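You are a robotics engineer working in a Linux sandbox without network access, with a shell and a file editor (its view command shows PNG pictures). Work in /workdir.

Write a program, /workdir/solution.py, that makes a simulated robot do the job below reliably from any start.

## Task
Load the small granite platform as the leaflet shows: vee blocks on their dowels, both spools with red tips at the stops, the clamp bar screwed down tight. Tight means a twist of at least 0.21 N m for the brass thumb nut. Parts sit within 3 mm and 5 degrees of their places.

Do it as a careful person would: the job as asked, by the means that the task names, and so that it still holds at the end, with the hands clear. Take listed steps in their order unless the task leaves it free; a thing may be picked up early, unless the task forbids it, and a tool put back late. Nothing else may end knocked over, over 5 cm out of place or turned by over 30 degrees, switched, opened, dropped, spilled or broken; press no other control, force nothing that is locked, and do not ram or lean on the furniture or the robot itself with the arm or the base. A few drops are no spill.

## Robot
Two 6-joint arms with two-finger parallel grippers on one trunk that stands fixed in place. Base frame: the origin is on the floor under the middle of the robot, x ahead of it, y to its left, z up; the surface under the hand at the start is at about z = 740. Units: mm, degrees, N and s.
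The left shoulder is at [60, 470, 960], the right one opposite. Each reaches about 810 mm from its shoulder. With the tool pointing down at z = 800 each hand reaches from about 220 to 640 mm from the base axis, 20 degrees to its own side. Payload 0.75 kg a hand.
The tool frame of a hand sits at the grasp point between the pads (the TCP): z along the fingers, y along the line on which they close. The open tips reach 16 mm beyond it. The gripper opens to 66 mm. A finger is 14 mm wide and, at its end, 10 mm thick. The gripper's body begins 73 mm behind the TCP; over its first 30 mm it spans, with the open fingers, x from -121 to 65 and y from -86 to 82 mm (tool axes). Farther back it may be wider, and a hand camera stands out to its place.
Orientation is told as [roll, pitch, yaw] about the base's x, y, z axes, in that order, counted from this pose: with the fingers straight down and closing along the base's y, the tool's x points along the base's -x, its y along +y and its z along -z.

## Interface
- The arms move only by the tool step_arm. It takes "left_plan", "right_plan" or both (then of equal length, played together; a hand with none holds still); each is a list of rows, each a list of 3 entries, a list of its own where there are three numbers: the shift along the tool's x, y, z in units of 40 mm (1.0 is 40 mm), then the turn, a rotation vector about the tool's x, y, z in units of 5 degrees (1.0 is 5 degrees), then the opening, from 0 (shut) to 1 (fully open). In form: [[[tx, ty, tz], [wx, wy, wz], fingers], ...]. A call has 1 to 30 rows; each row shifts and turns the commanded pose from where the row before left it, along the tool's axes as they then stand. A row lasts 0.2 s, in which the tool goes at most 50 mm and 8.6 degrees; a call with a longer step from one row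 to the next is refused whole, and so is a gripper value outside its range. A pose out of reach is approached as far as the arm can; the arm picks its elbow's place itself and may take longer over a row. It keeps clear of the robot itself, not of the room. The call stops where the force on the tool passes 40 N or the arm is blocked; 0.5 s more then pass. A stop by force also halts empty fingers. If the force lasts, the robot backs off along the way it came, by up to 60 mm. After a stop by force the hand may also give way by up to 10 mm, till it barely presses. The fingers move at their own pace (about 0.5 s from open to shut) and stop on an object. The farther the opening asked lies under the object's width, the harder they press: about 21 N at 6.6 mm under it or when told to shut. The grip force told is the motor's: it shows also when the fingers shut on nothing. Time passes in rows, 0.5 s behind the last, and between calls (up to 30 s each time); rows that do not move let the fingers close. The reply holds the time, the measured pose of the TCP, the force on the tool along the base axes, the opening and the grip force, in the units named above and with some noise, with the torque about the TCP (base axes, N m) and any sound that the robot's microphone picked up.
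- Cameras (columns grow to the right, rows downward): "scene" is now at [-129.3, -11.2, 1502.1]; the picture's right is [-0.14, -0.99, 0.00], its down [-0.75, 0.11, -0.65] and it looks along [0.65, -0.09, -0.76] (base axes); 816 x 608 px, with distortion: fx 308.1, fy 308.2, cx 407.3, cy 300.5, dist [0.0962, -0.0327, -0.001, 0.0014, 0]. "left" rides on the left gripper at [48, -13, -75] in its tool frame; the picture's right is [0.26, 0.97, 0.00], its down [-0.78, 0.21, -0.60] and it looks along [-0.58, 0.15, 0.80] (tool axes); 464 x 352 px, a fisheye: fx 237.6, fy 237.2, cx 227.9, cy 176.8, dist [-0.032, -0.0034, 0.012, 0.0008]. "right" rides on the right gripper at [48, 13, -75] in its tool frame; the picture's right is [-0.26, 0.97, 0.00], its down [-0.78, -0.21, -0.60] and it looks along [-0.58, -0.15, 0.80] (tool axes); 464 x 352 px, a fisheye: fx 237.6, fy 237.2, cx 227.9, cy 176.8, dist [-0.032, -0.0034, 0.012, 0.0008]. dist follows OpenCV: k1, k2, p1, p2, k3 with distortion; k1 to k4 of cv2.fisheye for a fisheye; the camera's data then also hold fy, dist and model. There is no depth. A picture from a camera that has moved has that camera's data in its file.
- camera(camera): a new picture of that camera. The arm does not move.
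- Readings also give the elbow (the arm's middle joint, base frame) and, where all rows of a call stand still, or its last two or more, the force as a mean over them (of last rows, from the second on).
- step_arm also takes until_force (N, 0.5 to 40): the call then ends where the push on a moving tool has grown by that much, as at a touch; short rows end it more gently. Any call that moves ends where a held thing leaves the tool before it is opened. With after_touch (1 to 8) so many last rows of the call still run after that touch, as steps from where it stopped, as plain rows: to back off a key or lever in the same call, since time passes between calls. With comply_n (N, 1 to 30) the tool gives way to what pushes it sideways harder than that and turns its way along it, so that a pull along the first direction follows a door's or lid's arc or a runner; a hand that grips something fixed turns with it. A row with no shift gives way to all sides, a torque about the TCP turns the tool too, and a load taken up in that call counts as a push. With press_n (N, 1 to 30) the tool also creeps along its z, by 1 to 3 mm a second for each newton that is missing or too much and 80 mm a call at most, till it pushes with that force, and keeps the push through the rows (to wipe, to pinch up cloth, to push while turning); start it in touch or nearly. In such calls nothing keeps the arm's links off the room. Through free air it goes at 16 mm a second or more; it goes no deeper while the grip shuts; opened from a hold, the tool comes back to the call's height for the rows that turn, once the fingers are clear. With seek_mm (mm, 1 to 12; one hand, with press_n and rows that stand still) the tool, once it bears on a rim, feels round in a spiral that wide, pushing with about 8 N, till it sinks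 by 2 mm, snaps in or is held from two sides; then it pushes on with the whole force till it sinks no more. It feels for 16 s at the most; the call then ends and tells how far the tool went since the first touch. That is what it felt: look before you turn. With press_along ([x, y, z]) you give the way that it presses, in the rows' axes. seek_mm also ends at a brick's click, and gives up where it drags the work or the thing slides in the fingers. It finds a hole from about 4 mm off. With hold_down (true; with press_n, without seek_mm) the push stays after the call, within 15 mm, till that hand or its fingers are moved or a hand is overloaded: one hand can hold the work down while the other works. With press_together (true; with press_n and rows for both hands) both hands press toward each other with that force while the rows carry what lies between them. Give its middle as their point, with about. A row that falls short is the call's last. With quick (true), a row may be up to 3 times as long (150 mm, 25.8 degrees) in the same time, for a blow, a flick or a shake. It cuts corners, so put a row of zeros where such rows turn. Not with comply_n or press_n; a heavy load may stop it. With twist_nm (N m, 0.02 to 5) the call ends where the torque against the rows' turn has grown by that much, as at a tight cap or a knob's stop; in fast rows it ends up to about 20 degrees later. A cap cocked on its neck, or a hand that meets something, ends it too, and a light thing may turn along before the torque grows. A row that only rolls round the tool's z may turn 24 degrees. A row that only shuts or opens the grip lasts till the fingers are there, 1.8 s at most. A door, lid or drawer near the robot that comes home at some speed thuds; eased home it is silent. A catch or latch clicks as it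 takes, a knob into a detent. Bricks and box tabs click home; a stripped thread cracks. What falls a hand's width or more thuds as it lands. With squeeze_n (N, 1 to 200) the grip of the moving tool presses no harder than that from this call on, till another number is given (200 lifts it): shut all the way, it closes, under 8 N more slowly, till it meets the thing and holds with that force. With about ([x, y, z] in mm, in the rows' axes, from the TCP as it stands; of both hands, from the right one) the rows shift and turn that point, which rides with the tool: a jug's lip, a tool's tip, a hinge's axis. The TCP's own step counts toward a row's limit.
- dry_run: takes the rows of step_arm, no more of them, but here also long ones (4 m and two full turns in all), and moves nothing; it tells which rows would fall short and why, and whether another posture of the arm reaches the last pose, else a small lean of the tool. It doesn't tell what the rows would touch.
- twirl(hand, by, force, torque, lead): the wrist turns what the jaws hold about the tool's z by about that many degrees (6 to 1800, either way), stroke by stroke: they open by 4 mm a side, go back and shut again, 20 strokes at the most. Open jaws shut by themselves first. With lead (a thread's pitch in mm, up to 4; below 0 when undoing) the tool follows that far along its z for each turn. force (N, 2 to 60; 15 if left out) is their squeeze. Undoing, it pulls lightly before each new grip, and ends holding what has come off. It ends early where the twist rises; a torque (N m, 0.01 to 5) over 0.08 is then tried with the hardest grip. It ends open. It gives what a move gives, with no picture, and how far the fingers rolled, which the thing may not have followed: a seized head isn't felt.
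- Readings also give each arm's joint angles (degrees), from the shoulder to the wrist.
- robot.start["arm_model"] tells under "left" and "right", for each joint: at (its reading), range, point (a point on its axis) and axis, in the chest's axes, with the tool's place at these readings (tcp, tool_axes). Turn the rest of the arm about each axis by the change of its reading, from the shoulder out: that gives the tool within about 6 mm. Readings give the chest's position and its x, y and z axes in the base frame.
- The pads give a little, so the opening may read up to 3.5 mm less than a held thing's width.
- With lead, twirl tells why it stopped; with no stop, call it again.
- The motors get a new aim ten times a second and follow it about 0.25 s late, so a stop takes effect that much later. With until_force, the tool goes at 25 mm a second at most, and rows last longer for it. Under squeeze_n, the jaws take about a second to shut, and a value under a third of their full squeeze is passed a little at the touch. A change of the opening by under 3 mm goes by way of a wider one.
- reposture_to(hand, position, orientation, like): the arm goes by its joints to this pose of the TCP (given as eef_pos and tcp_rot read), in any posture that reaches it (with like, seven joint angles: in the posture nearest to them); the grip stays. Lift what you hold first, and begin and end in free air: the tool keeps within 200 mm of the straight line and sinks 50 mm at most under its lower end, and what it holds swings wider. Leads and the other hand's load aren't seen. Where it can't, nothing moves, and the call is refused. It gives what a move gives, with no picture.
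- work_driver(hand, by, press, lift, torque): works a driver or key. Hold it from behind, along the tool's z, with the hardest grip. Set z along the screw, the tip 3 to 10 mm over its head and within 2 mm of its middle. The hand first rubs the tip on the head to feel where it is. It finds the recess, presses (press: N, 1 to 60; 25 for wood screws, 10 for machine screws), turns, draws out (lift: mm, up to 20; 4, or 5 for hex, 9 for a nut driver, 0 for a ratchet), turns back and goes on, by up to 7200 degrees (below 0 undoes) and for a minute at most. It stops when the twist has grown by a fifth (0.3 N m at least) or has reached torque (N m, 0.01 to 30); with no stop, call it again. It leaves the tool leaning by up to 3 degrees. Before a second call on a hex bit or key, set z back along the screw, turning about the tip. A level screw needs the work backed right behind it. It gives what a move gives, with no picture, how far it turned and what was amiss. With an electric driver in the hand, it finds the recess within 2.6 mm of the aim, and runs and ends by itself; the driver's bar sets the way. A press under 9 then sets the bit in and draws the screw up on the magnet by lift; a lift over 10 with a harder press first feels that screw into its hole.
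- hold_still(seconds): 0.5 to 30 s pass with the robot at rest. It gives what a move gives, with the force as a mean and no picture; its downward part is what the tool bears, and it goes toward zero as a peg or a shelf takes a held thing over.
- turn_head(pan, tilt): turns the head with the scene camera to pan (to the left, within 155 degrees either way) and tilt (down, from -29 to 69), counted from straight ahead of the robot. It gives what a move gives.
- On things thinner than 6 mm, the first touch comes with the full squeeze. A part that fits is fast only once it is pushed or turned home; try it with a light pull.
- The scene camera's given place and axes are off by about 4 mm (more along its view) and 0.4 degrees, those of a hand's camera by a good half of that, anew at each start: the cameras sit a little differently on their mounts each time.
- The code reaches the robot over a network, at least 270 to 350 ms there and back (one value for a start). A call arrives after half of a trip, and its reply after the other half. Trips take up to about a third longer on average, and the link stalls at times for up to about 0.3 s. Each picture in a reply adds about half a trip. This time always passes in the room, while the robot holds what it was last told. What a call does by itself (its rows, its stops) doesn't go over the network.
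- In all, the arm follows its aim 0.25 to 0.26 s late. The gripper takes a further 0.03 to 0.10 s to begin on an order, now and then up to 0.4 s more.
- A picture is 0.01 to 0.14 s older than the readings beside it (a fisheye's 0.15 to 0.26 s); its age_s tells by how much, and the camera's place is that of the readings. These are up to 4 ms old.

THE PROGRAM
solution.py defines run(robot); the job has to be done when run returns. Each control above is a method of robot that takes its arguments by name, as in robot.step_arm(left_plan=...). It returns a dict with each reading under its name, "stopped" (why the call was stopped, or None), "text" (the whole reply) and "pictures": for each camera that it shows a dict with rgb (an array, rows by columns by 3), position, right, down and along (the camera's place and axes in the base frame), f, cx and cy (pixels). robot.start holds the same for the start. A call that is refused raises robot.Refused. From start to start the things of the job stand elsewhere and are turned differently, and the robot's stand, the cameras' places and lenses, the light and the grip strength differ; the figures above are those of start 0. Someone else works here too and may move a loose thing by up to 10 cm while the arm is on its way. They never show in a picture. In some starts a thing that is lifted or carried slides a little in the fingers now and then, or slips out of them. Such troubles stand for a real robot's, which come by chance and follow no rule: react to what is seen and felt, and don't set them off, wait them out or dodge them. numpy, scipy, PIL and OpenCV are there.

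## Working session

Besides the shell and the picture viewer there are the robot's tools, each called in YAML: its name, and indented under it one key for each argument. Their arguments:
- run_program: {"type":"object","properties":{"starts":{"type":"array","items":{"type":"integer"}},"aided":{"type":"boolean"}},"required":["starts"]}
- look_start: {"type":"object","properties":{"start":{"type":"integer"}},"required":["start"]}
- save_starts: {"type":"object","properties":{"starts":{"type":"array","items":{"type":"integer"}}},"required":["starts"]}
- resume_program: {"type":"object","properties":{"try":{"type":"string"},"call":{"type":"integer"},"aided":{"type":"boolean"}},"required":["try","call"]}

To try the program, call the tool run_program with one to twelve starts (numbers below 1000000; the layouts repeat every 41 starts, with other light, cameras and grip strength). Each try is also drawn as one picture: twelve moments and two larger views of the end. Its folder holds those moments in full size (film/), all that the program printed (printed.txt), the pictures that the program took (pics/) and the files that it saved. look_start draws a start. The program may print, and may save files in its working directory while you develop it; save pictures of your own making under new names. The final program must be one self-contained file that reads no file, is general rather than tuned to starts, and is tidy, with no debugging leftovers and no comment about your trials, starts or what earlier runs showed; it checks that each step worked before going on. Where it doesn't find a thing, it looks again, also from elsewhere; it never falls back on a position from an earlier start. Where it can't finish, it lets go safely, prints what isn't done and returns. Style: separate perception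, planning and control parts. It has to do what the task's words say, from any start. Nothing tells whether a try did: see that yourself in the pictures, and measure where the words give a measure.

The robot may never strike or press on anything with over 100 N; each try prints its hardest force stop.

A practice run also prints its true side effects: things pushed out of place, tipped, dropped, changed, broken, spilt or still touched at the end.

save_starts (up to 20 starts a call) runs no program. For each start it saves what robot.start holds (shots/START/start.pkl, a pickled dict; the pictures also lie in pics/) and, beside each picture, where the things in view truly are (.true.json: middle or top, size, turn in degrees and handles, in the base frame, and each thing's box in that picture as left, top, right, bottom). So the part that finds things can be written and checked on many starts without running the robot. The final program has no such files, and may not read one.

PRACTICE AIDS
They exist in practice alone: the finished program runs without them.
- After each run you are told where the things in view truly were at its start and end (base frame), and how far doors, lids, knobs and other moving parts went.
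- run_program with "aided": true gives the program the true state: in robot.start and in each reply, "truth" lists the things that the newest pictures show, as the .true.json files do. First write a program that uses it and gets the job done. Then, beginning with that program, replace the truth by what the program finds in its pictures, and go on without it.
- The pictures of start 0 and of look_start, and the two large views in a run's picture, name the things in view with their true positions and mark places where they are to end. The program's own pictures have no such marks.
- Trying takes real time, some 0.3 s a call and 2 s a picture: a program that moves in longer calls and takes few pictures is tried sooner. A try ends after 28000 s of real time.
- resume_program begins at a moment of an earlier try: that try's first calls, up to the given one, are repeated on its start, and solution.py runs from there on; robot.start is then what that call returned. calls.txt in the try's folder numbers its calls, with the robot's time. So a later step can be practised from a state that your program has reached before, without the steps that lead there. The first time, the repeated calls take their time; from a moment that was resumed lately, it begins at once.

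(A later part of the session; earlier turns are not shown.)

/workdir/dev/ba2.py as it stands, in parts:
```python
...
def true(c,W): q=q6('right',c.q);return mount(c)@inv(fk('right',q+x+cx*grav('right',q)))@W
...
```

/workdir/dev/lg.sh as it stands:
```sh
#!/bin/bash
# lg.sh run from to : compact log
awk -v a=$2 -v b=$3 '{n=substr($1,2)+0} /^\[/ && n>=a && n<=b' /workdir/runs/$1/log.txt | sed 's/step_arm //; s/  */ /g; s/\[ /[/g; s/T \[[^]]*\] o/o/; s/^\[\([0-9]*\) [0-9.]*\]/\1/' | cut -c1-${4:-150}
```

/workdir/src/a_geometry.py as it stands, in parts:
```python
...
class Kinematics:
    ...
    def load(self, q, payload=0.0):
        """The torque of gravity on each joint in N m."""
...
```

```bash
cd /workdir; python3 -c "
import json
for x in json.load(open('shots/0/pics/000_scene.true.json'))['things']: print(x)
" | cut -c1-220; ls runs/021_start2; dev/lg.sh 021_start2 143 345 170 | grep -v stock
```

```text
{'name': 'blue vee block', 'centre': [349.0, 316.0, 755.0], 'size': [58.0, 18.0, 30.0], 'yaw': 57.0, 'tilt': 0, 'foot_top_z': [740.0, 770.0], 'box': [251, 354, 274, 371]}
{'name': 'blue vee block', 'centre': [305.0, 144.0, 755.0], 'size': [58.0, 18.0, 30.0], 'yaw': 158.0, 'tilt': 0, 'foot_top_z': [740.0, 770.0], 'box': [318, 358, 334, 380]}
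{'name': 'blue vee block', 'centre': [477.0, 176.0, 755.0], 'size': [58.0, 18.0, 30.0], 'yaw': -23.0, 'tilt': 0, 'foot_top_z': [740.0, 770.0], 'box': [311, 311, 325, 329]}
{'name': 'blue vee block', 'centre': [378.0, 89.0, 755.0], 'size': [58.0, 18.0, 30.0], 'yaw': 134.0, 'tilt': 0, 'foot_top_z': [740.0, 770.0], 'box': [338, 334, 356, 353]}
{'name': 'red-tipped spool', 'centre': [347.0, -19.0, 803.0], 'size': [22.0, 22.0, 100.0], 'yaw': -115.0, 'tilt': 0, 'foot_top_z': [753.0, 853.0], 'box': [379, 323, 389, 347]}
{'name': 'red-tipped spool', 'centre': [318.0, -83.0, 803.0], 'size': [22.0, 22.0, 100.0], 'yaw': -115.0, 'tilt': 0, 'foot_top_z': [753.0, 853.0], 'box': [405, 330, 413, 353]}
{'name': 'orange clamp bar', 'centre': [418.0, -339.0, 747.0], 'size': [200.0, 22.0, 15.0], 'yaw': 81.0, 'tilt': 0, 'foot_top_z': [740.0, 755.0], 'box': [453, 311, 520, 320]}
{'name': 'brass thumb nut', 'centre': [282.0, -447.0, 748.0], 'size': [30.0, 30.0, 17.0], 'yaw': 137.0, 'tilt': 0, 'foot_top_z': [740.0, 757.0], 'box': [533, 343, 546, 355]}
{'name': 'brass thumb nut', 'centre': [534.0, -240.0, 748.0], 'size': [30.0, 30.0, 17.0], 'yaw': 51.0, 'tilt': 0, 'foot_top_z': [740.0, 757.0], 'box': [441, 287, 451, 296]}
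{'name': 'twin spool pallet', 'centre': [332.0, -51.0, 757.0], 'size': [150.0, 70.0, 35.0], 'yaw': -115.0, 'tilt': 0, 'foot_top_z': [740.0, 775.0], 'box': [367, 330, 426, 369]}
c0002_left.jpg
c0004_right.jpg
c0005_scene.jpg
c0007_left.jpg
c0009_left.jpg
c0011_left.jpg
c0014_right.jpg
c0016_right.jpg
c0018_right.jpg
c0021_left.jpg
c0024_left.jpg
c0026_left.jpg
c0030_left.jpg
c0034_left.jpg
c0036_left.jpg
c0038_left.jpg
c0040_left.jpg
c0043_left.jpg
c0049_left.jpg
c0053_left.jpg
c0056_left.jpg
c0058_left.jpg
c0062_left.jpg
c0066_left.jpg
c0068_left.jpg
c0070_left.jpg
c0073_left.jpg
c0079_left.jpg
c0083_left.jpg
c0086_left.jpg
c0088_left.jpg
c0092_left.jpg
c0096_left.jpg
c0098_left.jpg
c0101_left.jpg
c0107_left.jpg
c0111_left.jpg
c0114_left.jpg
c0116_left.jpg
c0120_left.jpg
c0124_left.jpg
c0126_left.jpg
c0128_left.jpg
c0130_left.jpg
c0132_left.jpg
c0134_left.jpg
c0137_left.jpg
c0143_left.jpg
c0145_left.jpg
c0150_left.jpg
c0152_left.jpg
c0156_left.jpg
c0160_left.jpg
c0170_left.jpg
c0173_left.jpg
c0175_left.jpg
c0180_left.jpg
c0184_left.jpg
c0195_left.jpg
c0198_left.jpg
c0200_left.jpg
c0204_left.jpg
c0206_left.jpg
c0214_left.jpg
c0218_left.jpg
c0220_left.jpg
c0224_left.jpg
c0228_left.jpg
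c0230_left.jpg
c0232_left.jpg
c0234_left.jpg
c0238_left.jpg
c0241_left.jpg
c0243_left.jpg
c0248_left.jpg
c0250_left.jpg
c0254_left.jpg
c0258_left.jpg
c0268_left.jpg
c0271_left.jpg
c0273_left.jpg
c0277_left.jpg
c0282_left.jpg
c0284_left.jpg
c0286_left.jpg
c0288_left.jpg
c0290_left.jpg
c0292_left.jpg
c0296_left.jpg
c0299_left.jpg
c0301_left.jpg
c0304_right.jpg
c0307_right.jpg
c0309_right.jpg
c0313_right.jpg
c0317_right.jpg
c0319_right.jpg
c0321_right.jpg
c0324_right.jpg
c0327_right.jpg
c0329_right.jpg
c0331_right.jpg
c0333_right.jpg
c0335_right.jpg
c0338_right.jpg
c0340_right.jpg
c0343_right.jpg
c0345_right.jpg
c0348_right.jpg
c0355_scene.jpg
c0357_left.jpg
c0359_left.jpg
c0361_scene.jpg
c0363_left.jpg
c0365_left.jpg
calls.txt
ck_107.pkl
ck_143.pkl
ck_18.pkl
ck_241.pkl
ck_296.pkl
ck_301.pkl
ck_355.pkl
ck_359.pkl
ck_361.pkl
ck_365.pkl
ck_49.pkl
ck_79.pkl
film
film.png
log.txt
pics
printed.txt
solution.py
143 seat near right vee block 0.99 138 140 [0.4 -1.1 -0.4] [0.2 0.1 -0.1] [0. 0.3 0.5] True
143 filled near right vee block
143 CHECKPOINT step
144 . left 9 [379.7 77.9 909. ] F [7.5 -9.8 -2.1] o 65.6 0.0 
145 found spool 0.89 74 [385.9 84.9 803. ] [0. 0. 1. 801.9]
145 leg spool left 1 50 None 4.3
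146 . left 30 [389.9 104.3 894.4] F [7.3 -4.3 -3.1] o 65.6 0.0 
147 . left 4 [402.7 112.5 896.5] F [7.5 -3.5 -2.8] o 65.6 0.0 
148 . left 3 [405.1 112.6 850.8] F [1.2 -1.3 2.7] o 65.6 0.1 
149 . left 1 [404.7 112.5 849.2] F [1.5 0.4 2.9] o 34.8 0.2 
150 pick spool 20 share 0.67 120 [0.1 1. 0.2] [1.2 -0.7 -0.3] [0.1 0.2 0.2]
151 . left 3 [400.6 100.8 831.4] F [-5.2 3. 3. ] o 34.8 0.1 
152 pick spool 0 share 0.65 132 [0. -0.6 -0.2] [-0.7 0.1 -0.2] [0.1 0.3 0.1]
153 . left 3 [399.7 89.9 811. ] F [-6. 4.2 3.5] o 34.8 0.0 
154 . left 3 [400.2 88.4 810.5] F [-5.8 4.3 5.4] o 21.4 27.7 
154 gripped 21.4 of 22 27.7
155 . left 6 [397.3 90. 835.3] F [2.7 -2.2 -7.4] o 21.4 27.5 
156 held 21.4 moved [0.3 -0. -0.9] [-0. 1.3 -0. ] F [2.7 -2.2 -7.4]
157 . left 4 [397.5 90.2 895.9] F [0.3 0.2 -7.8] o 21.3 27.7 
158 . left 23 [482.3 331.8 938.3] F [6.6 -5.1 -5.7] o 21.4 27.5 
159 . left 6 [443.2 354.6 786.3] F [1.5 0.6 0. ] o 21.4 27.6 
160 held 21.4 moved [-0.5 0.1 -0.3] [0. -0.7 -0.2] F [1.5 0.6 0. ]
161 . left 3 [443. 356. 770.5] F [-3.5 3.2 1.4] o 21.4 27.8 
162 . left 2 [442.5 355.4 765.5] F [-4.3 1.8 1.7] o 21.4 28.0 
162 lower 2 3.8 [-4.3 1.8 1.7]
163 . left 2 [442.6 354.3 761.6] F [-3.2 2.8 2. ] o 21.4 28.1 
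163 lower -1 -0.1 [-3.2 2.8 2. ]
164 . left 2 [443.3 354. 760.5] F [-5. 2.9 7.3] o 21.3 27.8 
164 lower -4 -1.3 [-5. 2.9 7.3]
165 . left 2 [444.7 353.6 760.8] F [-7.3 2.8 11.4] o 21.3 27.9 
165 lower -7 -1.0 [-7.3 2.8 11.4]
166 . left 1 [444.8 353.5 760.8] F [-2.8 0.3 4.3] o 21.3 28.1 
167 . left 1 [445.1 353.1 760.9] F [0.7 -0.9 0.2] o 35.3 0.2 
168 . left 6 [426.5 350.5 803.4] F [3.5 -2. -6.5] o 35.3 0.0 
169 . left 28 [429.7 331.4 857.3] F [-1. -0.3 -5. ] o 66.2 0.0 
170 found spool 0.68 139 [433.6 346.9 751. ] [-1. -0. 0. 748.2]
170 leg spool left 1 90 None 2.9
171 . left 8 [446.3 343.6 806.5] F [0.2 -0.8 2.3] o 66.2 0.0 
172 . left 1 [446.4 344.1 805.8] F [1.3 -0.2 3.5] o 34.8 0.0 
173 pick spool 20 share 0.6 173 [-0.6 0.3 1.4] [0.3 -1.3 -0.3] [0.1 0. 0.3]
174 . left 4 [442.2 346.5 779.6] F [2.7 -0.1 3.3] o 34.8 0.0 
175 pick spool 0 share 0.61 204 [-0.1 -0.1 0.4] [-0.2 0. 0. ] [0.1 0. 0.2]
176 . left 3 [442.8 347.5 759.4] F [1.1 -0.9 1.9] o 34.8 0.1 
177 . left 1 [444.1 346.7 760.1] F [7.3 -1.5 -3.7] o 34.8 0.0 
178 . left 3 [444. 345.7 760.8] F [5.4 -1.6 0.1] o 21.3 27.5 
178 gripped 21.3 of 22 27.5
179 . left 3 [442.4 345.8 771.6] F [-1. 0.1 -8. ] o 21.3 28.3 
180 held 21.3 moved [-0.6 0.2 0.9] [0. 0.7 0. ] F [-1. 0.1 -8. ]
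181 . left 30 [545. 342.4 792.8] F [-10.7 2.5 -1.5] o 21.3 28.0 
182 . left 12 [576.4 345.4 801.6] F [-10.8 1.7 -1. ] o 21.3 28.0 
183 . left 1 [577.1 346.1 784. ] F [-2.3 -0.2 0.4] o 21.3 28.2 
184 held 21.3 moved [-0. -0. 0.1] [0. 0.4 0. ] F [-2.3 -0.2 0.4]
185 . left 2 [578.5 346. 771.1] F [-8.9 2.6 0.5] o 21.3 27.6 
186 . left 2 [576.9 345.5 764.5] F [-2.2 1.1 0.1] o 21.3 28.1 
186 lower 2 2.0 [-2.2 1.1 0.1]
187 . left 2 [575.5 345.6 761.2] F [-7.1 1.9 2. ] o 21.3 27.3 
187 lower -1 -1.3 [-7.1 1.9 2. ]
188 . left 2 [576.3 345.4 761.1] F [-0.5 1.5 7.4] o 21.3 27.6 
188 lower -4 -1.4 [-0.5 1.5 7.4]
189 . left 2 [576.8 345.3 761. ] F [-7.9 1.5 8.8] o 21.3 28.0 
189 lower -7 -1.5 [-7.9 1.5 8.8]
190 . left 1 [577.6 345.1 760.8] F [-2.1 1.1 5.1] o 21.3 27.8 
191 . left 1 [577.6 345. 760.8] F [0.8 0.9 0.5] o 35.5 0.0 
192 . left 6 [578.4 345. 808.7] F [-0.6 -0.1 -3.9] o 35.5 0.0 
193 . left 30 [571.5 336.2 846.7] F [8.3 -2.3 -3.3] o 65.8 0.0 
194 . left 7 [568.5 333.8 857.2] F [12.8 -3. -0.9] o 65.8 0.0 
195 found spool 0.62 122 [572. 348.1 751. ] [-1. 0. -0. 748.6]
195 leg spool left 1 270 None 2.6
196 . left 8 [586.6 346.2 806.9] F [-3.7 0.1 2.6] o 65.8 0.1 
197 . left 1 [587. 346.9 805.8] F [-9.9 2.3 1.3] o 35.2 0.0 
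198 pick spool 20 share 0.67 185 [0.4 0.4 0.5] [-0.7 1.3 0.1] [0.1 0.1 0.3]
199 . left 4 [584.8 347.8 780.8] F [-11.1 1.1 2.3] o 35.2 0.0 
200 pick spool 0 share 0.66 211 [0.1 -0.3 0.2] [-0.1 -0.1 0.1] [0.1 0. 0.2]
201 . left 3 [585. 347.4 759.8] F [2.4 -1.2 2.3] o 35.2 0.1 
202 . left 3 [584.8 347.3 759. ] F [0.5 0.2 5.5] o 21.3 27.7 
202 gripped 21.3 of 22 27.7
203 . left 3 [581.4 348.1 767.2] F [0.6 0.1 -7.5] o 21.3 27.5 
204 held 21.3 moved [-0.6 -0. -3.3] [-0. 2. 0.2] F [0.6 0.1 -7.5]
205 . left 2 [583.3 347.2 780.2] F [12.4 -1.7 -7.3] o 21.3 28.1 
206 held 21.3 moved [-0.1 0.1 0.2] [-0.1 -0.4 -0.1] F [12.4 -1.7 -7.3]
207 . left 2 [584.2 348.7 769.1] F [-9.8 1.9 -0.1] o 21.3 28.1 
208 . left 2 [585.4 348.3 762.2] F [-11.7 3. 1.2] o 21.3 27.8 
208 lower 2 4.0 [-11.7 3. 1.2]
209 . left 2 [586.5 348.2 760.9] F [-11.2 1.8 1.8] o 21.4 27.7 
209 lower -1 2.7 [-11.2 1.8 1.8]
210 . left 1 [586.6 348.2 760.8] F [-10.6 1.7 2.6] o 21.3 27.6 
211 . left 1 [586.7 348.2 760.7] F [0.4 0.7 0.5] o 35.2 0.1 
212 . left 6 [587.6 347.3 809.3] F [-0.8 0.9 -4.2] o 35.2 0.1 
213 . left 8 [573.6 333.5 860.7] F [0.9 0. -3.9] o 65.9 0.0 
214 found spool 0.6 116 [574.2 352. 751. ] [-1. -0. -0. 749.1]
214 leg spool left 0 115 left spool 2.2
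215 . left 30 [566.2 347.8 808.6] F [9.5 -3.7 -3.6] o 65.9 0.0 
216 . left 9 [558. 342.1 797.5] F [8.1 -2.2 -3.9] o 65.9 0.0 
217 . left 1 [557.8 341.8 797.9] F [7.8 -2.4 -3.1] o 35.2 0.0 
218 pick spool 20 share 0.5 139 [0.1 0.2 -0.6] [-0.7 2.1 -0.3] [0.1 0.1 0.3]
219 . left 4 [565.5 344.5 774.5] F [-7.1 2.5 2.8] o 35.2 0.0 
220 pick spool 0 share 0.54 184 [0.2 -0.3 0.3] [0. 0.3 -0. ] [0.1 0. 0.1]
221 . left 3 [569.3 346.2 755.5] F [-7.9 2.5 5.1] o 35.2 0.0 
222 . left 3 [572.5 346.2 755.8] F [-6.9 3. 4.3] o 21.4 28.0 
222 gripped 21.4 of 22 28.0
223 . left 3 [568.6 345.5 763.8] F [7.3 -2.4 -8.4] o 21.4 28.0 
224 held 21.4 moved [-0.5 0.1 -0.1] [0.1 0.5 0.3] F [7.3 -2.4 -8.4]
225 . left 7 [568.7 343.4 937.5] F [0.7 0.5 -7.2] o 21.4 27.7 
226 . left 12 [526.8 53.4 940.6] F [-6.2 5.8 -1.7] o 21.4 27.1 
227 . left 4 [529.5 54.6 876.2] F [1. -0.1 0.1] o 21.4 27.7 
228 held 21.4 moved [-0.1 0. -0. ] [0.1 0.2 -0. ] F [1. -0.1 0.1]
229 . left 3 [529.6 53.7 852.7] F [1.8 -2.5 0.9] o 21.4 27.7 
230 held 21.4 moved [-0. -0. -0.1] [-0. 0.3 -0. ] F [1.8 -2.5 0.9]
230 line up [-0.6 -1. -0.3] [-0.1 0.1 0.3]
231 . left 5 [529.1 54. 846.8] F [-2.3 5. 0.7] o 21.4 27.6 
232 held 21.4 moved [0. 0. -0.] [0. -0.7 -0. ] F [-2.3 5. 0.7]
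232 seen [-4.8 -0.7 0.9] [0.3 0.6 -0.2] [-2.3 5. 0.7]
233 . left 5 [534.6 54.1 846.8] F [-16.2 9.6 0.1] o 21.4 27.5 
234 held 21.4 SLID moved [0.7 0. 0.2] [0.8 -3.1 1. ] F [-16.2 9.6 0.1]
234 seen [0.8 -0.7 0.4] [1.1 3.7 -1.3] [-16.2 9.6 0.1]
235 . left 1 [534.5 53.7 846.5] F [-3.9 4.4 2.3] o 21.4 26.9 
236 . left 1 [534.6 53.6 846.3] F [6.2 -5.9 1. ] o 29.4 0.0 
237 . left 6 [523.4 58.7 894.5] F [10.3 -8.5 -2.2] o 29.4 0.0 
238 seat left spool 0.74 164 222 [-0.4 0.2 0.5] [0.1 4. -1.5] [0.1 0.1 0.2] False
239 . left 30 [502.5 37.7 918.9] F [-8.3 7.9 -1.8] o 66.1 0.0 
240 . left 3 [500.8 36. 921.6] F [-4.1 4.8 -0.4] o 66.1 0.0 
241 seat left spool 0.66 123 187 [-0.9 0.3 2.5] [-0.2 0.9 0. ] [0.3 0.1 0.4] True
241 filled left spool
241 CHECKPOINT step
242 . left 5 [350.5 14.8 910.4] F [-5.3 8.8 0.2] o 66.1 0.1 
243 found spool 0.89 75 [357.7 20.7 803. ] [-0. -0. 1. 802.2]
243 leg spool left 1 45 None 5.1
244 . left 30 [340. 15.5 899.6] F [6.1 -7.8 -1. ] o 66.1 0.1 
245 . left 11 [365.5 46.3 893.8] F [6.4 -6.2 -3.5] o 66.1 0.0 
246 . left 3 [366.6 45.5 851.5] F [1.2 -0.9 2.6] o 66.1 0.0 
247 . left 1 [367.6 46. 850.4] F [0.9 0.2 2.5] o 34.9 0.1 
248 pick spool 20 share 0.76 112 [0. 0. -0.5] [-0.3 -0.1 -0.4] [0.2 0.4 0.2]
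249 . left 4 [365.9 34.1 829.2] F [-4.4 5.5 3. ] o 34.9 0.0 
250 pick spool 0 share 0.75 135 [0.1 -0.1 0.1] [-0.3 0.1 -0. ] [0.2 0.3 0.1]
251 . left 3 [368.1 25.1 810.8] F [-4.2 5.7 3.5] o 34.9 0.1 
252 . left 3 [369.4 23.4 810.4] F [-2.3 3.3 3.4] o 21.2 27.5 
252 gripped 21.2 of 22 27.5
253 . left 6 [368.2 24.4 836.6] F [5.7 -5.6 -8.3] o 21.2 28.0 
254 held 21.2 moved [0.6 1. -0.4] [-0. 1.4 -1.2] F [5.7 -5.6 -8.3]
255 . left 5 [364.3 25.9 914.7] F [-0.4 -0.8 -6.9] o 21.2 27.6 
256 . left 21 [546.9 311.4 967.1] F [6.1 -4.9 -5.8] o 21.2 27.6 
257 . left 7 [513.7 330.1 788.4] F [1.3 -0.8 -1. ] o 21.2 27.4 
258 held 21.2 moved [0.2 -0.4 0.5] [0.4 0.7 0.2] F [1.3 -0.8 -1. ]
259 . left 3 [510. 333.7 770.7] F [-1.8 2.2 2.2] o 21.2 27.9 
260 . left 1 [513. 331.4 772.7] F [-4.6 2.3 1.5] o 21.2 27.5 
261 . left 2 [512.1 331.1 767. ] F [-1.5 3.2 0.5] o 21.2 27.7 
261 lower 2 3.7 [-1.5 3.2 0.5]
262 . left 2 [512.2 331.1 764. ] F [-3.8 3.6 1.8] o 21.2 27.2 
262 lower -1 0.7 [-3.8 3.6 1.8]
263 . left 2 [512.9 330.8 763.1] F [-5.5 3.2 4.9] o 21.2 27.7 
263 lower -4 -0.2 [-5.5 3.2 4.9]
264 . left 1 [513.7 330.1 763.1] F [0.5 -0.5 -0.3] o 21.2 27.5 
265 . left 1 [513.7 330.3 763. ] F [-0.7 1.3 1. ] o 35.3 0.1 
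266 . left 6 [493.8 325.7 806.3] F [4.3 -2.4 -6.1] o 35.3 0.1 
267 . left 29 [500.3 309.9 857.9] F [-7.8 2.6 0.5] o 66.0 0.0 
268 found spool 0.6 124 [502.4 325. 751. ] [-1. -0. 0. 750.]
268 leg spool left 1 110 right spool 2.1
269 . left 9 [527.8 322.5 805.8] F [-11.9 3.5 1.2] o 66.0 0.1 
270 . left 1 [528. 323. 805.7] F [-4.1 0.5 0.9] o 34.9 0.0 
271 pick spool 20 share 0.58 163 [-0.9 -0. -0.9] [-0. -2. -0.4] [0.1 0. 0.2]
272 . left 4 [521.4 322.6 780.7] F [11.7 -2.3 -3.2] o 34.9 0.1 
273 pick spool 0 share 0.61 202 [0. -0.1 -0.1] [-0.3 0. -0. ] [0.1 0. 0.1]
274 . left 3 [518.2 321.2 759.9] F [4. 0.2 5.4] o 35.2 0.6 
275 . left 3 [517.9 325.3 759.2] F [-4.8 4.8 8.5] o 21.3 27.7 
275 gripped 21.3 of 22 27.7
276 . left 3 [516.6 323.9 770.3] F [10.8 -2.7 -6.6] o 21.3 27.4 
277 held 21.3 moved [0.2 0.2 -0.8] [0.1 0.4 0.8] F [10.8 -2.7 -6.6]
278 . left 7 [514.2 323.4 941.4] F [-0.2 0.5 -6.4] o 21.3 27.2 
279 . left 30 [539.4 -10.5 937.3] F [-10.9 10.9 -3.8] o 21.3 28.3 
280 . left 1 [536.3 -20.9 938.8] F [-11.6 12.3 -3.5] o 21.3 27.2 
281 . left 4 [535.4 -21.4 875.6] F [1.4 -2. 0.3] o 21.3 27.5 
282 held 21.3 moved [0. 0.1 0. ] [0.1 -0.2 0. ] F [1.4 -2. 0.3]
283 . left 3 [535.2 -22.7 853. ] F [1.2 -1.7 0.2] o 21.3 27.3 
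284 held 21.3 moved [-0. 0. 0.1] [-0.1 -0. -0. ] F [1.2 -1.7 0.2]
284 line up [-1.8 -3.2 -0.7] [-0. 0.1 -0.3]
285 . left 1 [535.7 -19.2 847.5] F [7.6 -6.6 -7.8] o 21.3 27.2 
286 held 21.3 moved [0. 0. 0.] [-0. -0.1 0. ] F [7.6 -6.6 -7.8]
286 line up [-1.6 0.4 -5.9] [0.3 0.4 -0. ]
287 . left 1 [536.4 -20.2 852.7] F [1.1 -1. -6.9] o 21.3 27.7 
288 held 21.3 moved [-0. -0. 0.] [0. 0. 0.] F [1.1 -1. -6.9]
288 line up [-0.6 -1. 0.3] [0.2 -0.1 -0. ]
289 . left 5 [537.1 -22.6 851.1] F [1.3 -1.6 1.1] o 21.3 27.5 
290 held 21.3 moved [-0. 0. 0.] [-0. -0.1 0. ] F [1.3 -1.6 1.1]
290 seen [-4.1 -3. 4.6] [-0.4 -0.2 0.1] [1.3 -1.6 1.1]
291 . left 5 [541.2 -22.5 850.3] F [-20.3 13.7 0.2] o 21.3 27.2 
292 held 21.3 moved [0. -0. 0.] [0. -0.2 -0. ] F [-20.3 13.7 0.2]
292 seen [-0.2 -3.2 3.7] [-0.4 0.6 0.1] [-20.3 13.7 0.2]
293 . left 1 [541. -23.5 849.8] F [-12.8 11.7 -0.9] o 21.3 27.4 
294 . left 1 [540.9 -22.3 848.5] F [-8.7 8.2 -1. ] o 29.6 0.1 
295 . left 6 [532.9 -11.1 899.6] F [10.6 -10.8 -1.9] o 29.6 0.1 
296 seat right spool 0.58 114 197 [-0.6 -1.4 -2.2] [0.1 2.3 -1.4] [0.1 0.2 0.4] True
296 filled right spool
296 CHECKPOINT step
297 . left 30 [501.7 31.6 919.5] F [9.5 -9.7 -2.3] o 65.8 0.1 
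298 . left 2 [499.5 35.6 921.1] F [6.6 -5.4 -1.6] o 65.8 0.0 
299 seat far left vee block 0.98 55 56 [1.1 -0.4 -0.9] [0.2 -0.8 0.2] [0.6 0.1 0.5] True
299 seat far right vee block 0.83 38 46 [1.5 -1.1 -0.8] [0. 0. -0.2] [1.2 0.6 1.3] True
299 seat near left vee block 0.98 64 65 [0.5 -0.3 -0.7] [0.1 0.7 0.1] [0.2 0.1 0.4] True
299 seat near right vee block 0.88 23 26 [0.8 -0.3 -0.5] [0.6 -0.3 1.4] [0.8 1.1 1.6] True
299 seat left spool 0.65 118 182 [-0.6 0.2 2.1] [-0.1 -0.1 0.2] [0.3 0.1 0.4] True
299 seat right spool 0.62 105 170 [-1.4 1.1 1.4] [-0.1 2.1 -2.3] [0.5 0.5 0.7] True
300 . left 10 [482.7 14.8 909.5] F [2.1 -3. 2.6] o 65.8 0.2 
301 seat near right vee block 0.93 53 57 [1.6 -0.5 -0.9] [0.5 0.7 1.1] [0.5 0.2 0.5] True
301 CHECKPOINT step
302 . left 18 [291.6 426.1 1010.9] F [6.1 -2.1 0.7] o 65.8 0.1 
303 . right 8 [450. -367.8 851.1] F [-5.9 -2.6 0.8] o 66.2 0.1 
304 found clamp bar 0.97 191 [460.6 -370.4 747.5] [0. -0. 1. 738.4]
304 leg clamp bar right 8 35 clamp bar 5.2
305 . right 12 [514.3 -351.4 796.1] F [-11.5 -3.9 0.7] o 66.2 0.0 
306 . right 1 [514.4 -351. 796.1] F [-13.3 -4.8 1.4] o 34.7 0.1 
307 pick clamp bar 20 share 1.0 162 [1.7 1.5 3.1] [0.5 1.1 -0.1] [0.2 0.1 0.7]
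308 . right 3 [507.7 -354.3 775.3] F [2.6 1. 2.5] o 34.7 0.0 
309 pick clamp bar 0 share 1.0 162 [-0. -0.1 0.2] [-0.4 -0.1 -0. ] [0.2 0.1 0.5]
310 . right 3 [501.4 -358.2 758.3] F [5.7 1.9 0.8] o 34.7 0.1 
311 . right 3 [499.7 -355.4 757.8] F [2.2 3. 3.4] o 21.7 27.3 
311 gripped 21.7 of 22 27.3
312 . right 3 [500.1 -357.5 770.1] F [12.5 3.7 -7.3] o 21.7 28.1 
313 held 21.7 moved [0.6 -0.2 -0.2] [0.1 0.4 -0.7] F [12.5 3.7 -7.3]
314 . right 7 [548. -347.3 948.9] F [0.1 0.5 -5.5] o 21.7 27.2 
315 . right 22 [528.5 -41.7 975.1] F [3.3 1.9 -1.5] o 21.7 27.3 
316 . right 4 [546.8 -29.8 911.4] F [-2.6 -0.9 0.3] o 21.7 27.5 
317 held 21.7 moved [0.4 -0. -0.1] [-0.3 -0.2 -0.1] F [-2.6 -0.9 0.3]
318 . right 2 [545.1 -31.3 893.9] F [15.2 10.8 -2. ] o 21.7 27.5 
319 held 21.7 moved [0.1 0. -0.1] [-0.1 0.1 0.1] F [15.2 10.8 -2. ]
319 line up [-0.3 -1. -5.4] [-0.4 0.2 -0.2]
320 . right 1 [545.4 -30.6 900.6] F [-1.4 -1.1 -5.6] o 21.5 27.6 
321 held 21.5 moved [0.1 0. 0.1] [0.1 -0.2 0.1] F [-1.4 -1.1 -5.6]
321 line up [0. -0. 1.9] [-0.2 0.2 -0.3]
322 . right 3 [544.5 -30.4 892.6] F [8.1 4.2 -0.6] o 21.5 28.0 
323 . right 16 [543.1 -30.1 888.7] F [-13. -5.7 0.9] o 21.5 27.9 
324 held 21.5 moved [0.1 0.1 0.5] [-0.4 -6.7 1.1] F [-13. -5.7 0.9]
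324 seen [-2.3 -0.9 16.1] [-6.9 0.9 -1.2] [-13. -5.7 0.9]
325 . right 4 [542.7 -29.1 894.5] F [-7.5 -2.6 -10.6] o 21.5 27.5 
326 . right 5 [544. -30.9 890.3] F [19.9 15.8 -6.8] o 21.8 27.6 
327 held 21.8 moved [0.1 0.1 0.7] [0.3 -7.2 0.5] F [19.9 15.8 -6.8]
327 line up [-1.3 -1.1 -13.1] [-7.4 1.2 -0.5]
328 . right 5 [544.4 -32.8 887.3] F [22.8 17.1 -8. ] o 21.8 27.9 
329 held 21.8 SLID moved [1.8 0.4 0.2] [-1.1 -6.8 -1.9] F [22.8 17.1 -8. ]
329 line up [-0.3 -1.4 -13.6] [-7.2 -1.5 0.1]
330 . right 5 [545.6 -32.6 895.4] F [18.8 16.1 -11. ] o 21.8 27.8 
331 held 21.8 moved [-4.3 -0.6 2.3] [1. -8.7 1.8] F [18.8 16.1 -11. ]
331 line up [-0.6 -1.8 -10.7] [-9.4 1.5 0.2]
332 . right 7 [545.3 -33.8 894.3] F [20. 15.9 -11.9] o 21.8 27.5 
333 held 21.8 SLID moved [-1.7 0.3 2. ] [-0.6 -8. -1.6] F [20. 15.9 -11.9]
333 line up [-0. -1.1 -12.7] [-8.1 -1.3 0.3]
334 . right 5 [544.2 -34.4 903.4] F [6. 10. -6.8] o 21.9 28.0 
335 held 21.9 SLID moved [-4.7 0.1 3.7] [0.2 -10. 4.7] F [6. 10. -6.8]
335 line up [-2.6 -0.5 -9.8] [-10.6 3.5 -0.9]
336 . right 4 [546.4 -40.6 908.8] F [-8.7 -3.2 -0.4] o 17.0 28.1 
337 . right 16 [546.9 -41.3 905.6] F [-10.8 -3.9 3.1] o 17.0 28.1 
338 held 17.0 moved [-8.9 0.2 6.5] [0.9 -7.8 -0.6] F [-10.8 -3.9 3.1]
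338 seen [1.4 -0.1 17.4] [-7.4 -1.3 0.9] [-10.8 -3.9 3.1]
339 . right 16 [546.1 -41.6 905.1] F [-9.6 -3.7 2.4] o 17.0 28.4 
340 held 17.0 moved [0.3 0.1 0.1] [-0.2 0.2 -0.5] F [-9.6 -3.7 2.4]
340 seen [1.2 -0.2 17.3] [-7.4 -1.9 0.8] [-9.6 -3.7 2.4]
341 . right 4 [545.1 -41. 909.4] F [11.9 7.3 -10.9] o 17.0 27.6 
342 . right 5 [542.2 -42.6 915.4] F [1.2 4.5 -1.6] o 17.0 28.0 
343 SETBACK the clamp bar is not in the fingers
344 . right 6 [541.7 -42.6 916.5] F [27.6 15.9 -18.9] o 17.0 27.3 
```

```bash
cd /workdir; dev/lg.sh 021_start0 113 200 230 | grep -v stock | head -110
```

```text
113 seat near left vee block 1.0 121 121 [0.1 0.2 -1.5] [0.3 0.1 0.1] [0.1 0.1 0.4] True
113 filled near left vee block
113 CHECKPOINT step
114 . left 21 [342.1 307.3 893.6] F [7. -4.6 -0.5] o 65.5 0.0 
115 . left 2 [338.2 306.8 863.1] F [1. -0.2 3.8] o 65.5 0.1 
116 found vee block 0.85 104 [347.4 318.6 754.9] [-0. -0. 1. 737.6]
116 leg vee block left 3 325 near right vee block 2.2
117 . left 27 [333.9 280.1 814.9] F [-3. 2.2 2.5] o 65.5 0.0 
118 . left 1 [334.2 280.1 814.2] F [-2.9 4.8 2.5] o 30.7 0.1 
119 pick vee block 20 share 0.96 164 [0.2 1.7 0.8] [1.3 0.9 0.8] [0.2 0.3 0.3]
120 . left 4 [339.9 288.4 791.3] F [-3.3 4.5 3.3] o 30.7 0.0 
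121 pick vee block 0 share 0.85 138 [0.2 0.1 0.2] [0.9 0.4 0.4] [0.1 0.2 0.2]
122 . left 3 [343.2 295.4 772.9] F [-3. 3.8 3.1] o 30.7 0.0 
123 . left 1 [344.2 294.7 773. ] F [-4.1 5. 3.4] o 30.7 0.1 
124 . left 3 [345.5 294.3 772.1] F [-2. 1.5 4.3] o 17.3 20.7 
124 gripped 17.3 of 18.0 20.7
125 . left 3 [344.7 295.4 788.2] F [-1.9 1.3 -0.6] o 0.0 15.1 stopped in row 3 (left hand): the held thing left the tool; the commanded pose is now the measured one 
125 SETBACK the left hand stopped: stopped in row 3 (left hand): the held thing left the tool; the commanded pose is now the measured one
126 . left 14 [289.7 430.1 1011.7] F [6. -1.2 1. ] o 0.0 15.4 
127 survey [('vee block', [352.0, 319.0, 755.0], 1), ('spool', [348.0, -17.0, 803.0], 1), ('spool', [317.0, -79.0, 803.0], 1), ('clamp bar', [419.0, -336.0, 748.0], 1), ('thumb nut', [282.0, -441.0, 749.0], 1), ('thumb nut', [533.
127 CHECKPOINT step
128 . right 15 [453.3 -52.6 931.5] F [-6.7 -6.4 -0.7] o 65.7 0.1 
129 seat far left vee block 0.98 49 50 [1.7 1. -1.5] [-0.1 -0.7 -1.2] [0.9 0.6 1. ] True
129 seat far right vee block 1.0 71 71 [0.8 -0. -1.1] [-0.5 1.2 -0.3] [0.5 0.1 0.6] True
129 seat near left vee block 1.0 53 53 [0.8 1.1 -1.7] [-0.3 -0.8 -0.9] [0.4 0.7 1.1] True
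129 CHECKPOINT step
130 . right 15 [291.9 -429.9 1008.8] F [5.5 2.2 0.8] o 65.7 0.1 
131 . left 7 [343.7 303.6 867. ] F [-4.3 2.3 1.9] o 65.7 0.1 
132 found vee block 0.81 100 [347.7 319.8 754.9] [0. -0. 1. 737.6]
132 leg vee block left 3 325 near right vee block 2.2
133 . left 29 [360. 343.8 806.6] F [-6.7 0.2 1.8] o 65.7 0.2 
134 . left 1 [360. 343.9 806.5] F [-7. -0.7 1.6] o 30.7 0.1 
135 pick vee block 20 share 0.0 0 [-0. 0. -0.] [0. -0. 0.] [4. 4. 3.]
135 SETBACK the vee block is not where it was
136 . left 18 [291.7 428.6 1010.8] F [5.9 0.3 1.6] o 30.7 0.1 
137 survey [('vee block', [399.0, 368.0, 755.0], 1), ('spool', [348.0, -17.0, 803.0], 1), ('spool', [317.0, -79.0, 803.0], 1), ('clamp bar', [419.0, -332.0, 748.0], 1), ('thumb nut', [282.0, -441.0, 749.0], 1), ('thumb nut', [533.
137 CHECKPOINT step
138 . right 15 [452.9 -50.9 931.2] F [-5.8 -6.9 -0.1] o 65.7 0.0 
139 seat far left vee block 1.0 48 48 [2.1 1.4 -1.9] [0.1 -0.5 -1.1] [0.9 0.6 0.9] False
139 seat far right vee block 1.0 69 69 [0.8 0.1 -0.9] [-0.1 1. -0.1] [0.5 0.1 0.6] True
139 seat near left vee block 0.98 52 53 [0.7 1.2 -1.7] [-0.1 -0.5 -0.6] [0.4 0.7 1.1] True
140 . right 12 [436.7 -16.8 924.7] F [-5.8 -9.8 -0.7] o 65.7 0.0 
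141 seat far left vee block 1.0 68 68 [1.5 -0.2 -0.8] [-0.2 -1. 0.1] [0.7 0.1 0.6] True
141 CHECKPOINT step
142 . right 18 [291. -427. 1010.2] F [5.6 1.8 0.7] o 65.7 0.2 
143 . left 7 [389.5 352.1 863.9] F [-5.7 3.2 1.2] o 66.0 0.1 
144 found vee block 0.93 115 [395. 370. 754.9] [0. -0. 1. 737.6]
144 leg vee block left 3 325 near right vee block 2.2
145 . left 29 [406.7 393.9 807.3] F [-6. -1. 2.4] o 66.0 0.0 
146 . left 1 [407.9 394.7 807.8] F [-6.9 -0.2 1.9] o 30.5 0.0 
147 pick vee block 20 share 0.96 150 [-2.7 -1.7 0.3] [-0.8 0.6 0.5] [0.1 0.3 0.3]
148 . left 4 [398.3 385.6 782.7] F [-0.2 0.5 3.3] o 30.5 0.0 
149 pick vee block 0 share 0.92 152 [0.4 -0.4 0.4] [-0.3 0.1 -0.1] [0.1 0.3 0.2]
150 . left 3 [394.6 379.2 764.7] F [-1. 1.1 2.8] o 30.5 0.1 
151 . left 3 [394.7 379.1 764.1] F [4.5 2. 6.1] o 17.7 20.9 
151 gripped 17.7 of 18.0 20.9
152 . left 3 [394.4 378.3 777.3] F [5.1 -0.3 -6.5] o 17.7 20.8 
153 held 17.7 moved [0.8 0.2 -0.7] [-0. -0.4 -0.4] F [5.1 -0.3 -6.5]
154 . left 6 [395.7 378.7 934.5] F [-0.7 -0.4 -6.5] o 17.7 20.8 
155 . left 20 [449.9 -65.3 940.5] F [-12.1 11.7 -3.9] o 17.7 20.9 
156 . left 5 [453. -70.1 869. ] F [1.8 -2.9 1.8] o 17.7 20.6 
157 held 17.7 moved [-0. 0. 0.1] [0.5 0.1 0.2] F [1.8 -2.9 1.8]
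158 . left 2 [452.2 -68. 854.5] F [5.7 -7.1 -1.4] o 17.7 20.8 
159 held 17.7 moved [0.1 0. -0.1] [-0.1 -0.3 -0.1] F [5.7 -7.1 -1.4]
159 line up [-0.6 0.8 -1.5] [-0.2 0.4 0.4]
160 . left 3 [452.1 -69.2 849.1] F [5.6 -5.1 5.8] o 17.7 20.6 
161 . left 16 [452.2 -69.2 848.2] F [-7.4 7.7 4. ] o 17.7 20.7 
162 held 17.7 moved [0.2 -0.1 -0.4] [-0.1 -1.9 0.6] F [-7.4 7.7 4. ]
162 seen [-0.6 -1. 13.2] [-2. -0.1 -0.6] [-7.4 7.7 4. ]
163 . left 16 [451.5 -69.1 848. ] F [-11. 13.2 3.9] o 17.7 20.8 
164 held 17.7 moved [0. -0. -0.1] [-0. -0. -0.1] F [-11. 13.2 3.9]
164 seen [-1.5 -0.9 13.3] [-2. 0.3 -0.5] [-11. 13.2 3.9]
165 . left 4 [452.3 -68.6 856.7] F [5. -6.7 -4.6] o 17.7 21.4 
166 . left 1 [450.6 -67.8 855.3] F [-11. 11.8 -1.3] o 17.7 21.5 
167 held 17.7 moved [-0. 0. 0.1] [-0. -0.1 0.1] F [-11. 11.8 -1.3]
167 line up [-2.5 0.5 0.7] [-1.3 -0.2 0.1]
168 . left 1 [451.4 -68. 854.1] F [-11.2 12.8 -0.5] o 17.7 21.6 
169 held 17.7 moved [-0. -0. 0.] [0. -0.1 0. ] F [-11.2 12.8 -0.5]
169 line up [-1.5 0.7 -0.6] [-0.9 -0.4 0.1]
170 . left 1 [450.8 -69.2 854.9] F [-11.4 13.3 -1.8] o 17.7 21.4 
171 held 17.7 moved [-0. 0. 0.] [-0. 0. -0.1] F [-11.4 13.3 -1.8]
171 line up [-2.2 -0.7 0.3] [-0.7 0. -0. ]
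172 . left 1 [451.3 -68.7 854.5] F [-12.2 11.9 -1.6] o 17.7 21.0 
173 held 17.7 moved [0. -0. -0.] [-0. 0. 0.] F [-12.2 11.9 -1.6]
173 line up [-1.4 0.2 -0.1] [-0.6 0.1 0. ]
174 . left 1 [452.2 -68.8 855. ] F [-11.9 12.7 -1.7] o 17.7 21.1 
175 held 17.7 moved [-0. -0. 0.] [-0. -0. -0.] F [-11.9 12.7 -1.7]
175 line up [-1. -0.2 0.4] [-0.7 0.1 -0.1]
176 . left 3 [452.9 -69.9 849.9] F [1.2 -2.8 2.1] o 17.7 21.3 
177 . left 16 [451.9 -69.6 849.3] F [-12. 13.2 3.5] o 17.7 20.8 
178 held 17.7 moved [0. 0. 0.1] [0. -1.4 -0.3] F [-12. 13.2 3.5]
178 seen [-1.7 -1. 13.5] [-1.4 0.5 -0.1] [-12. 13.2 3.5]
179 . left 16 [451.9 -71.4 849. ] F [-12.1 12.7 3.6] o 17.7 20.9 
180 held 17.7 moved [-0. -0. 0.1] [-0. -0.2 0.1] F [-12.1 12.7 3.6]
180 seen [-1.8 -2.8 13.4] [-1.3 0.4 -0.6] [-12.1 12.7 3.6]
181 . left 4 [452.8 -70.5 854.4] F [0.8 -0.6 -5. ] o 17.7 21.1 
182 . left 1 [452.5 -69.8 855.7] F [-0.5 0.8 -5.4] o 17.7 21.4 
183 held 17.7 moved [0. -0. -0.2] [0. 0.2 0. ] F [-0.5 0.8 -5.4]
183 line up [-1.9 -0.9 2.8] [-0.4 0.1 -0.2]
184 . left 1 [452.3 -69.4 856.8] F [13.8 -15.7 -3.5] o 17.7 21.2 
185 held 17.7 moved [0. 0. 0.] [-0. -0.1 -0. ] F [13.8 -15.7 -3.5]
185 line up [-1.1 -0.4 1.6] [-0.4 -0.1 -0. ]
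186 . left 3 [453.3 -70.2 851.1] F [3. -2.7 1.5] o 17.7 20.8 
187 . left 16 [452.6 -69.7 850. ] F [-11.4 13.6 2.7] o 17.7 21.2 
188 held 17.7 moved [0. -0. -0.1] [0. -0. -0.1] F [-11.4 13.6 2.7]
188 seen [-1.7 -0.4 14. ] [0.1 0.7 -0.2] [-11.4 13.6 2.7]
189 . left 16 [453.3 -70.4 849.2] F [-6. 4.9 3.2] o 17.7 21.3 
190 held 17.7 moved [-0. 0. 0.1] [0.1 -0.2 0.1] F [-6. 4.9 3.2]
190 seen [-0.8 -1.4 13.3] [-0.4 0.6 -0.3] [-6. 4.9 3.2]
191 . left 4 [454. -70. 857.6] F [5.5 -6.8 -5.6] o 17.7 21.1 
```

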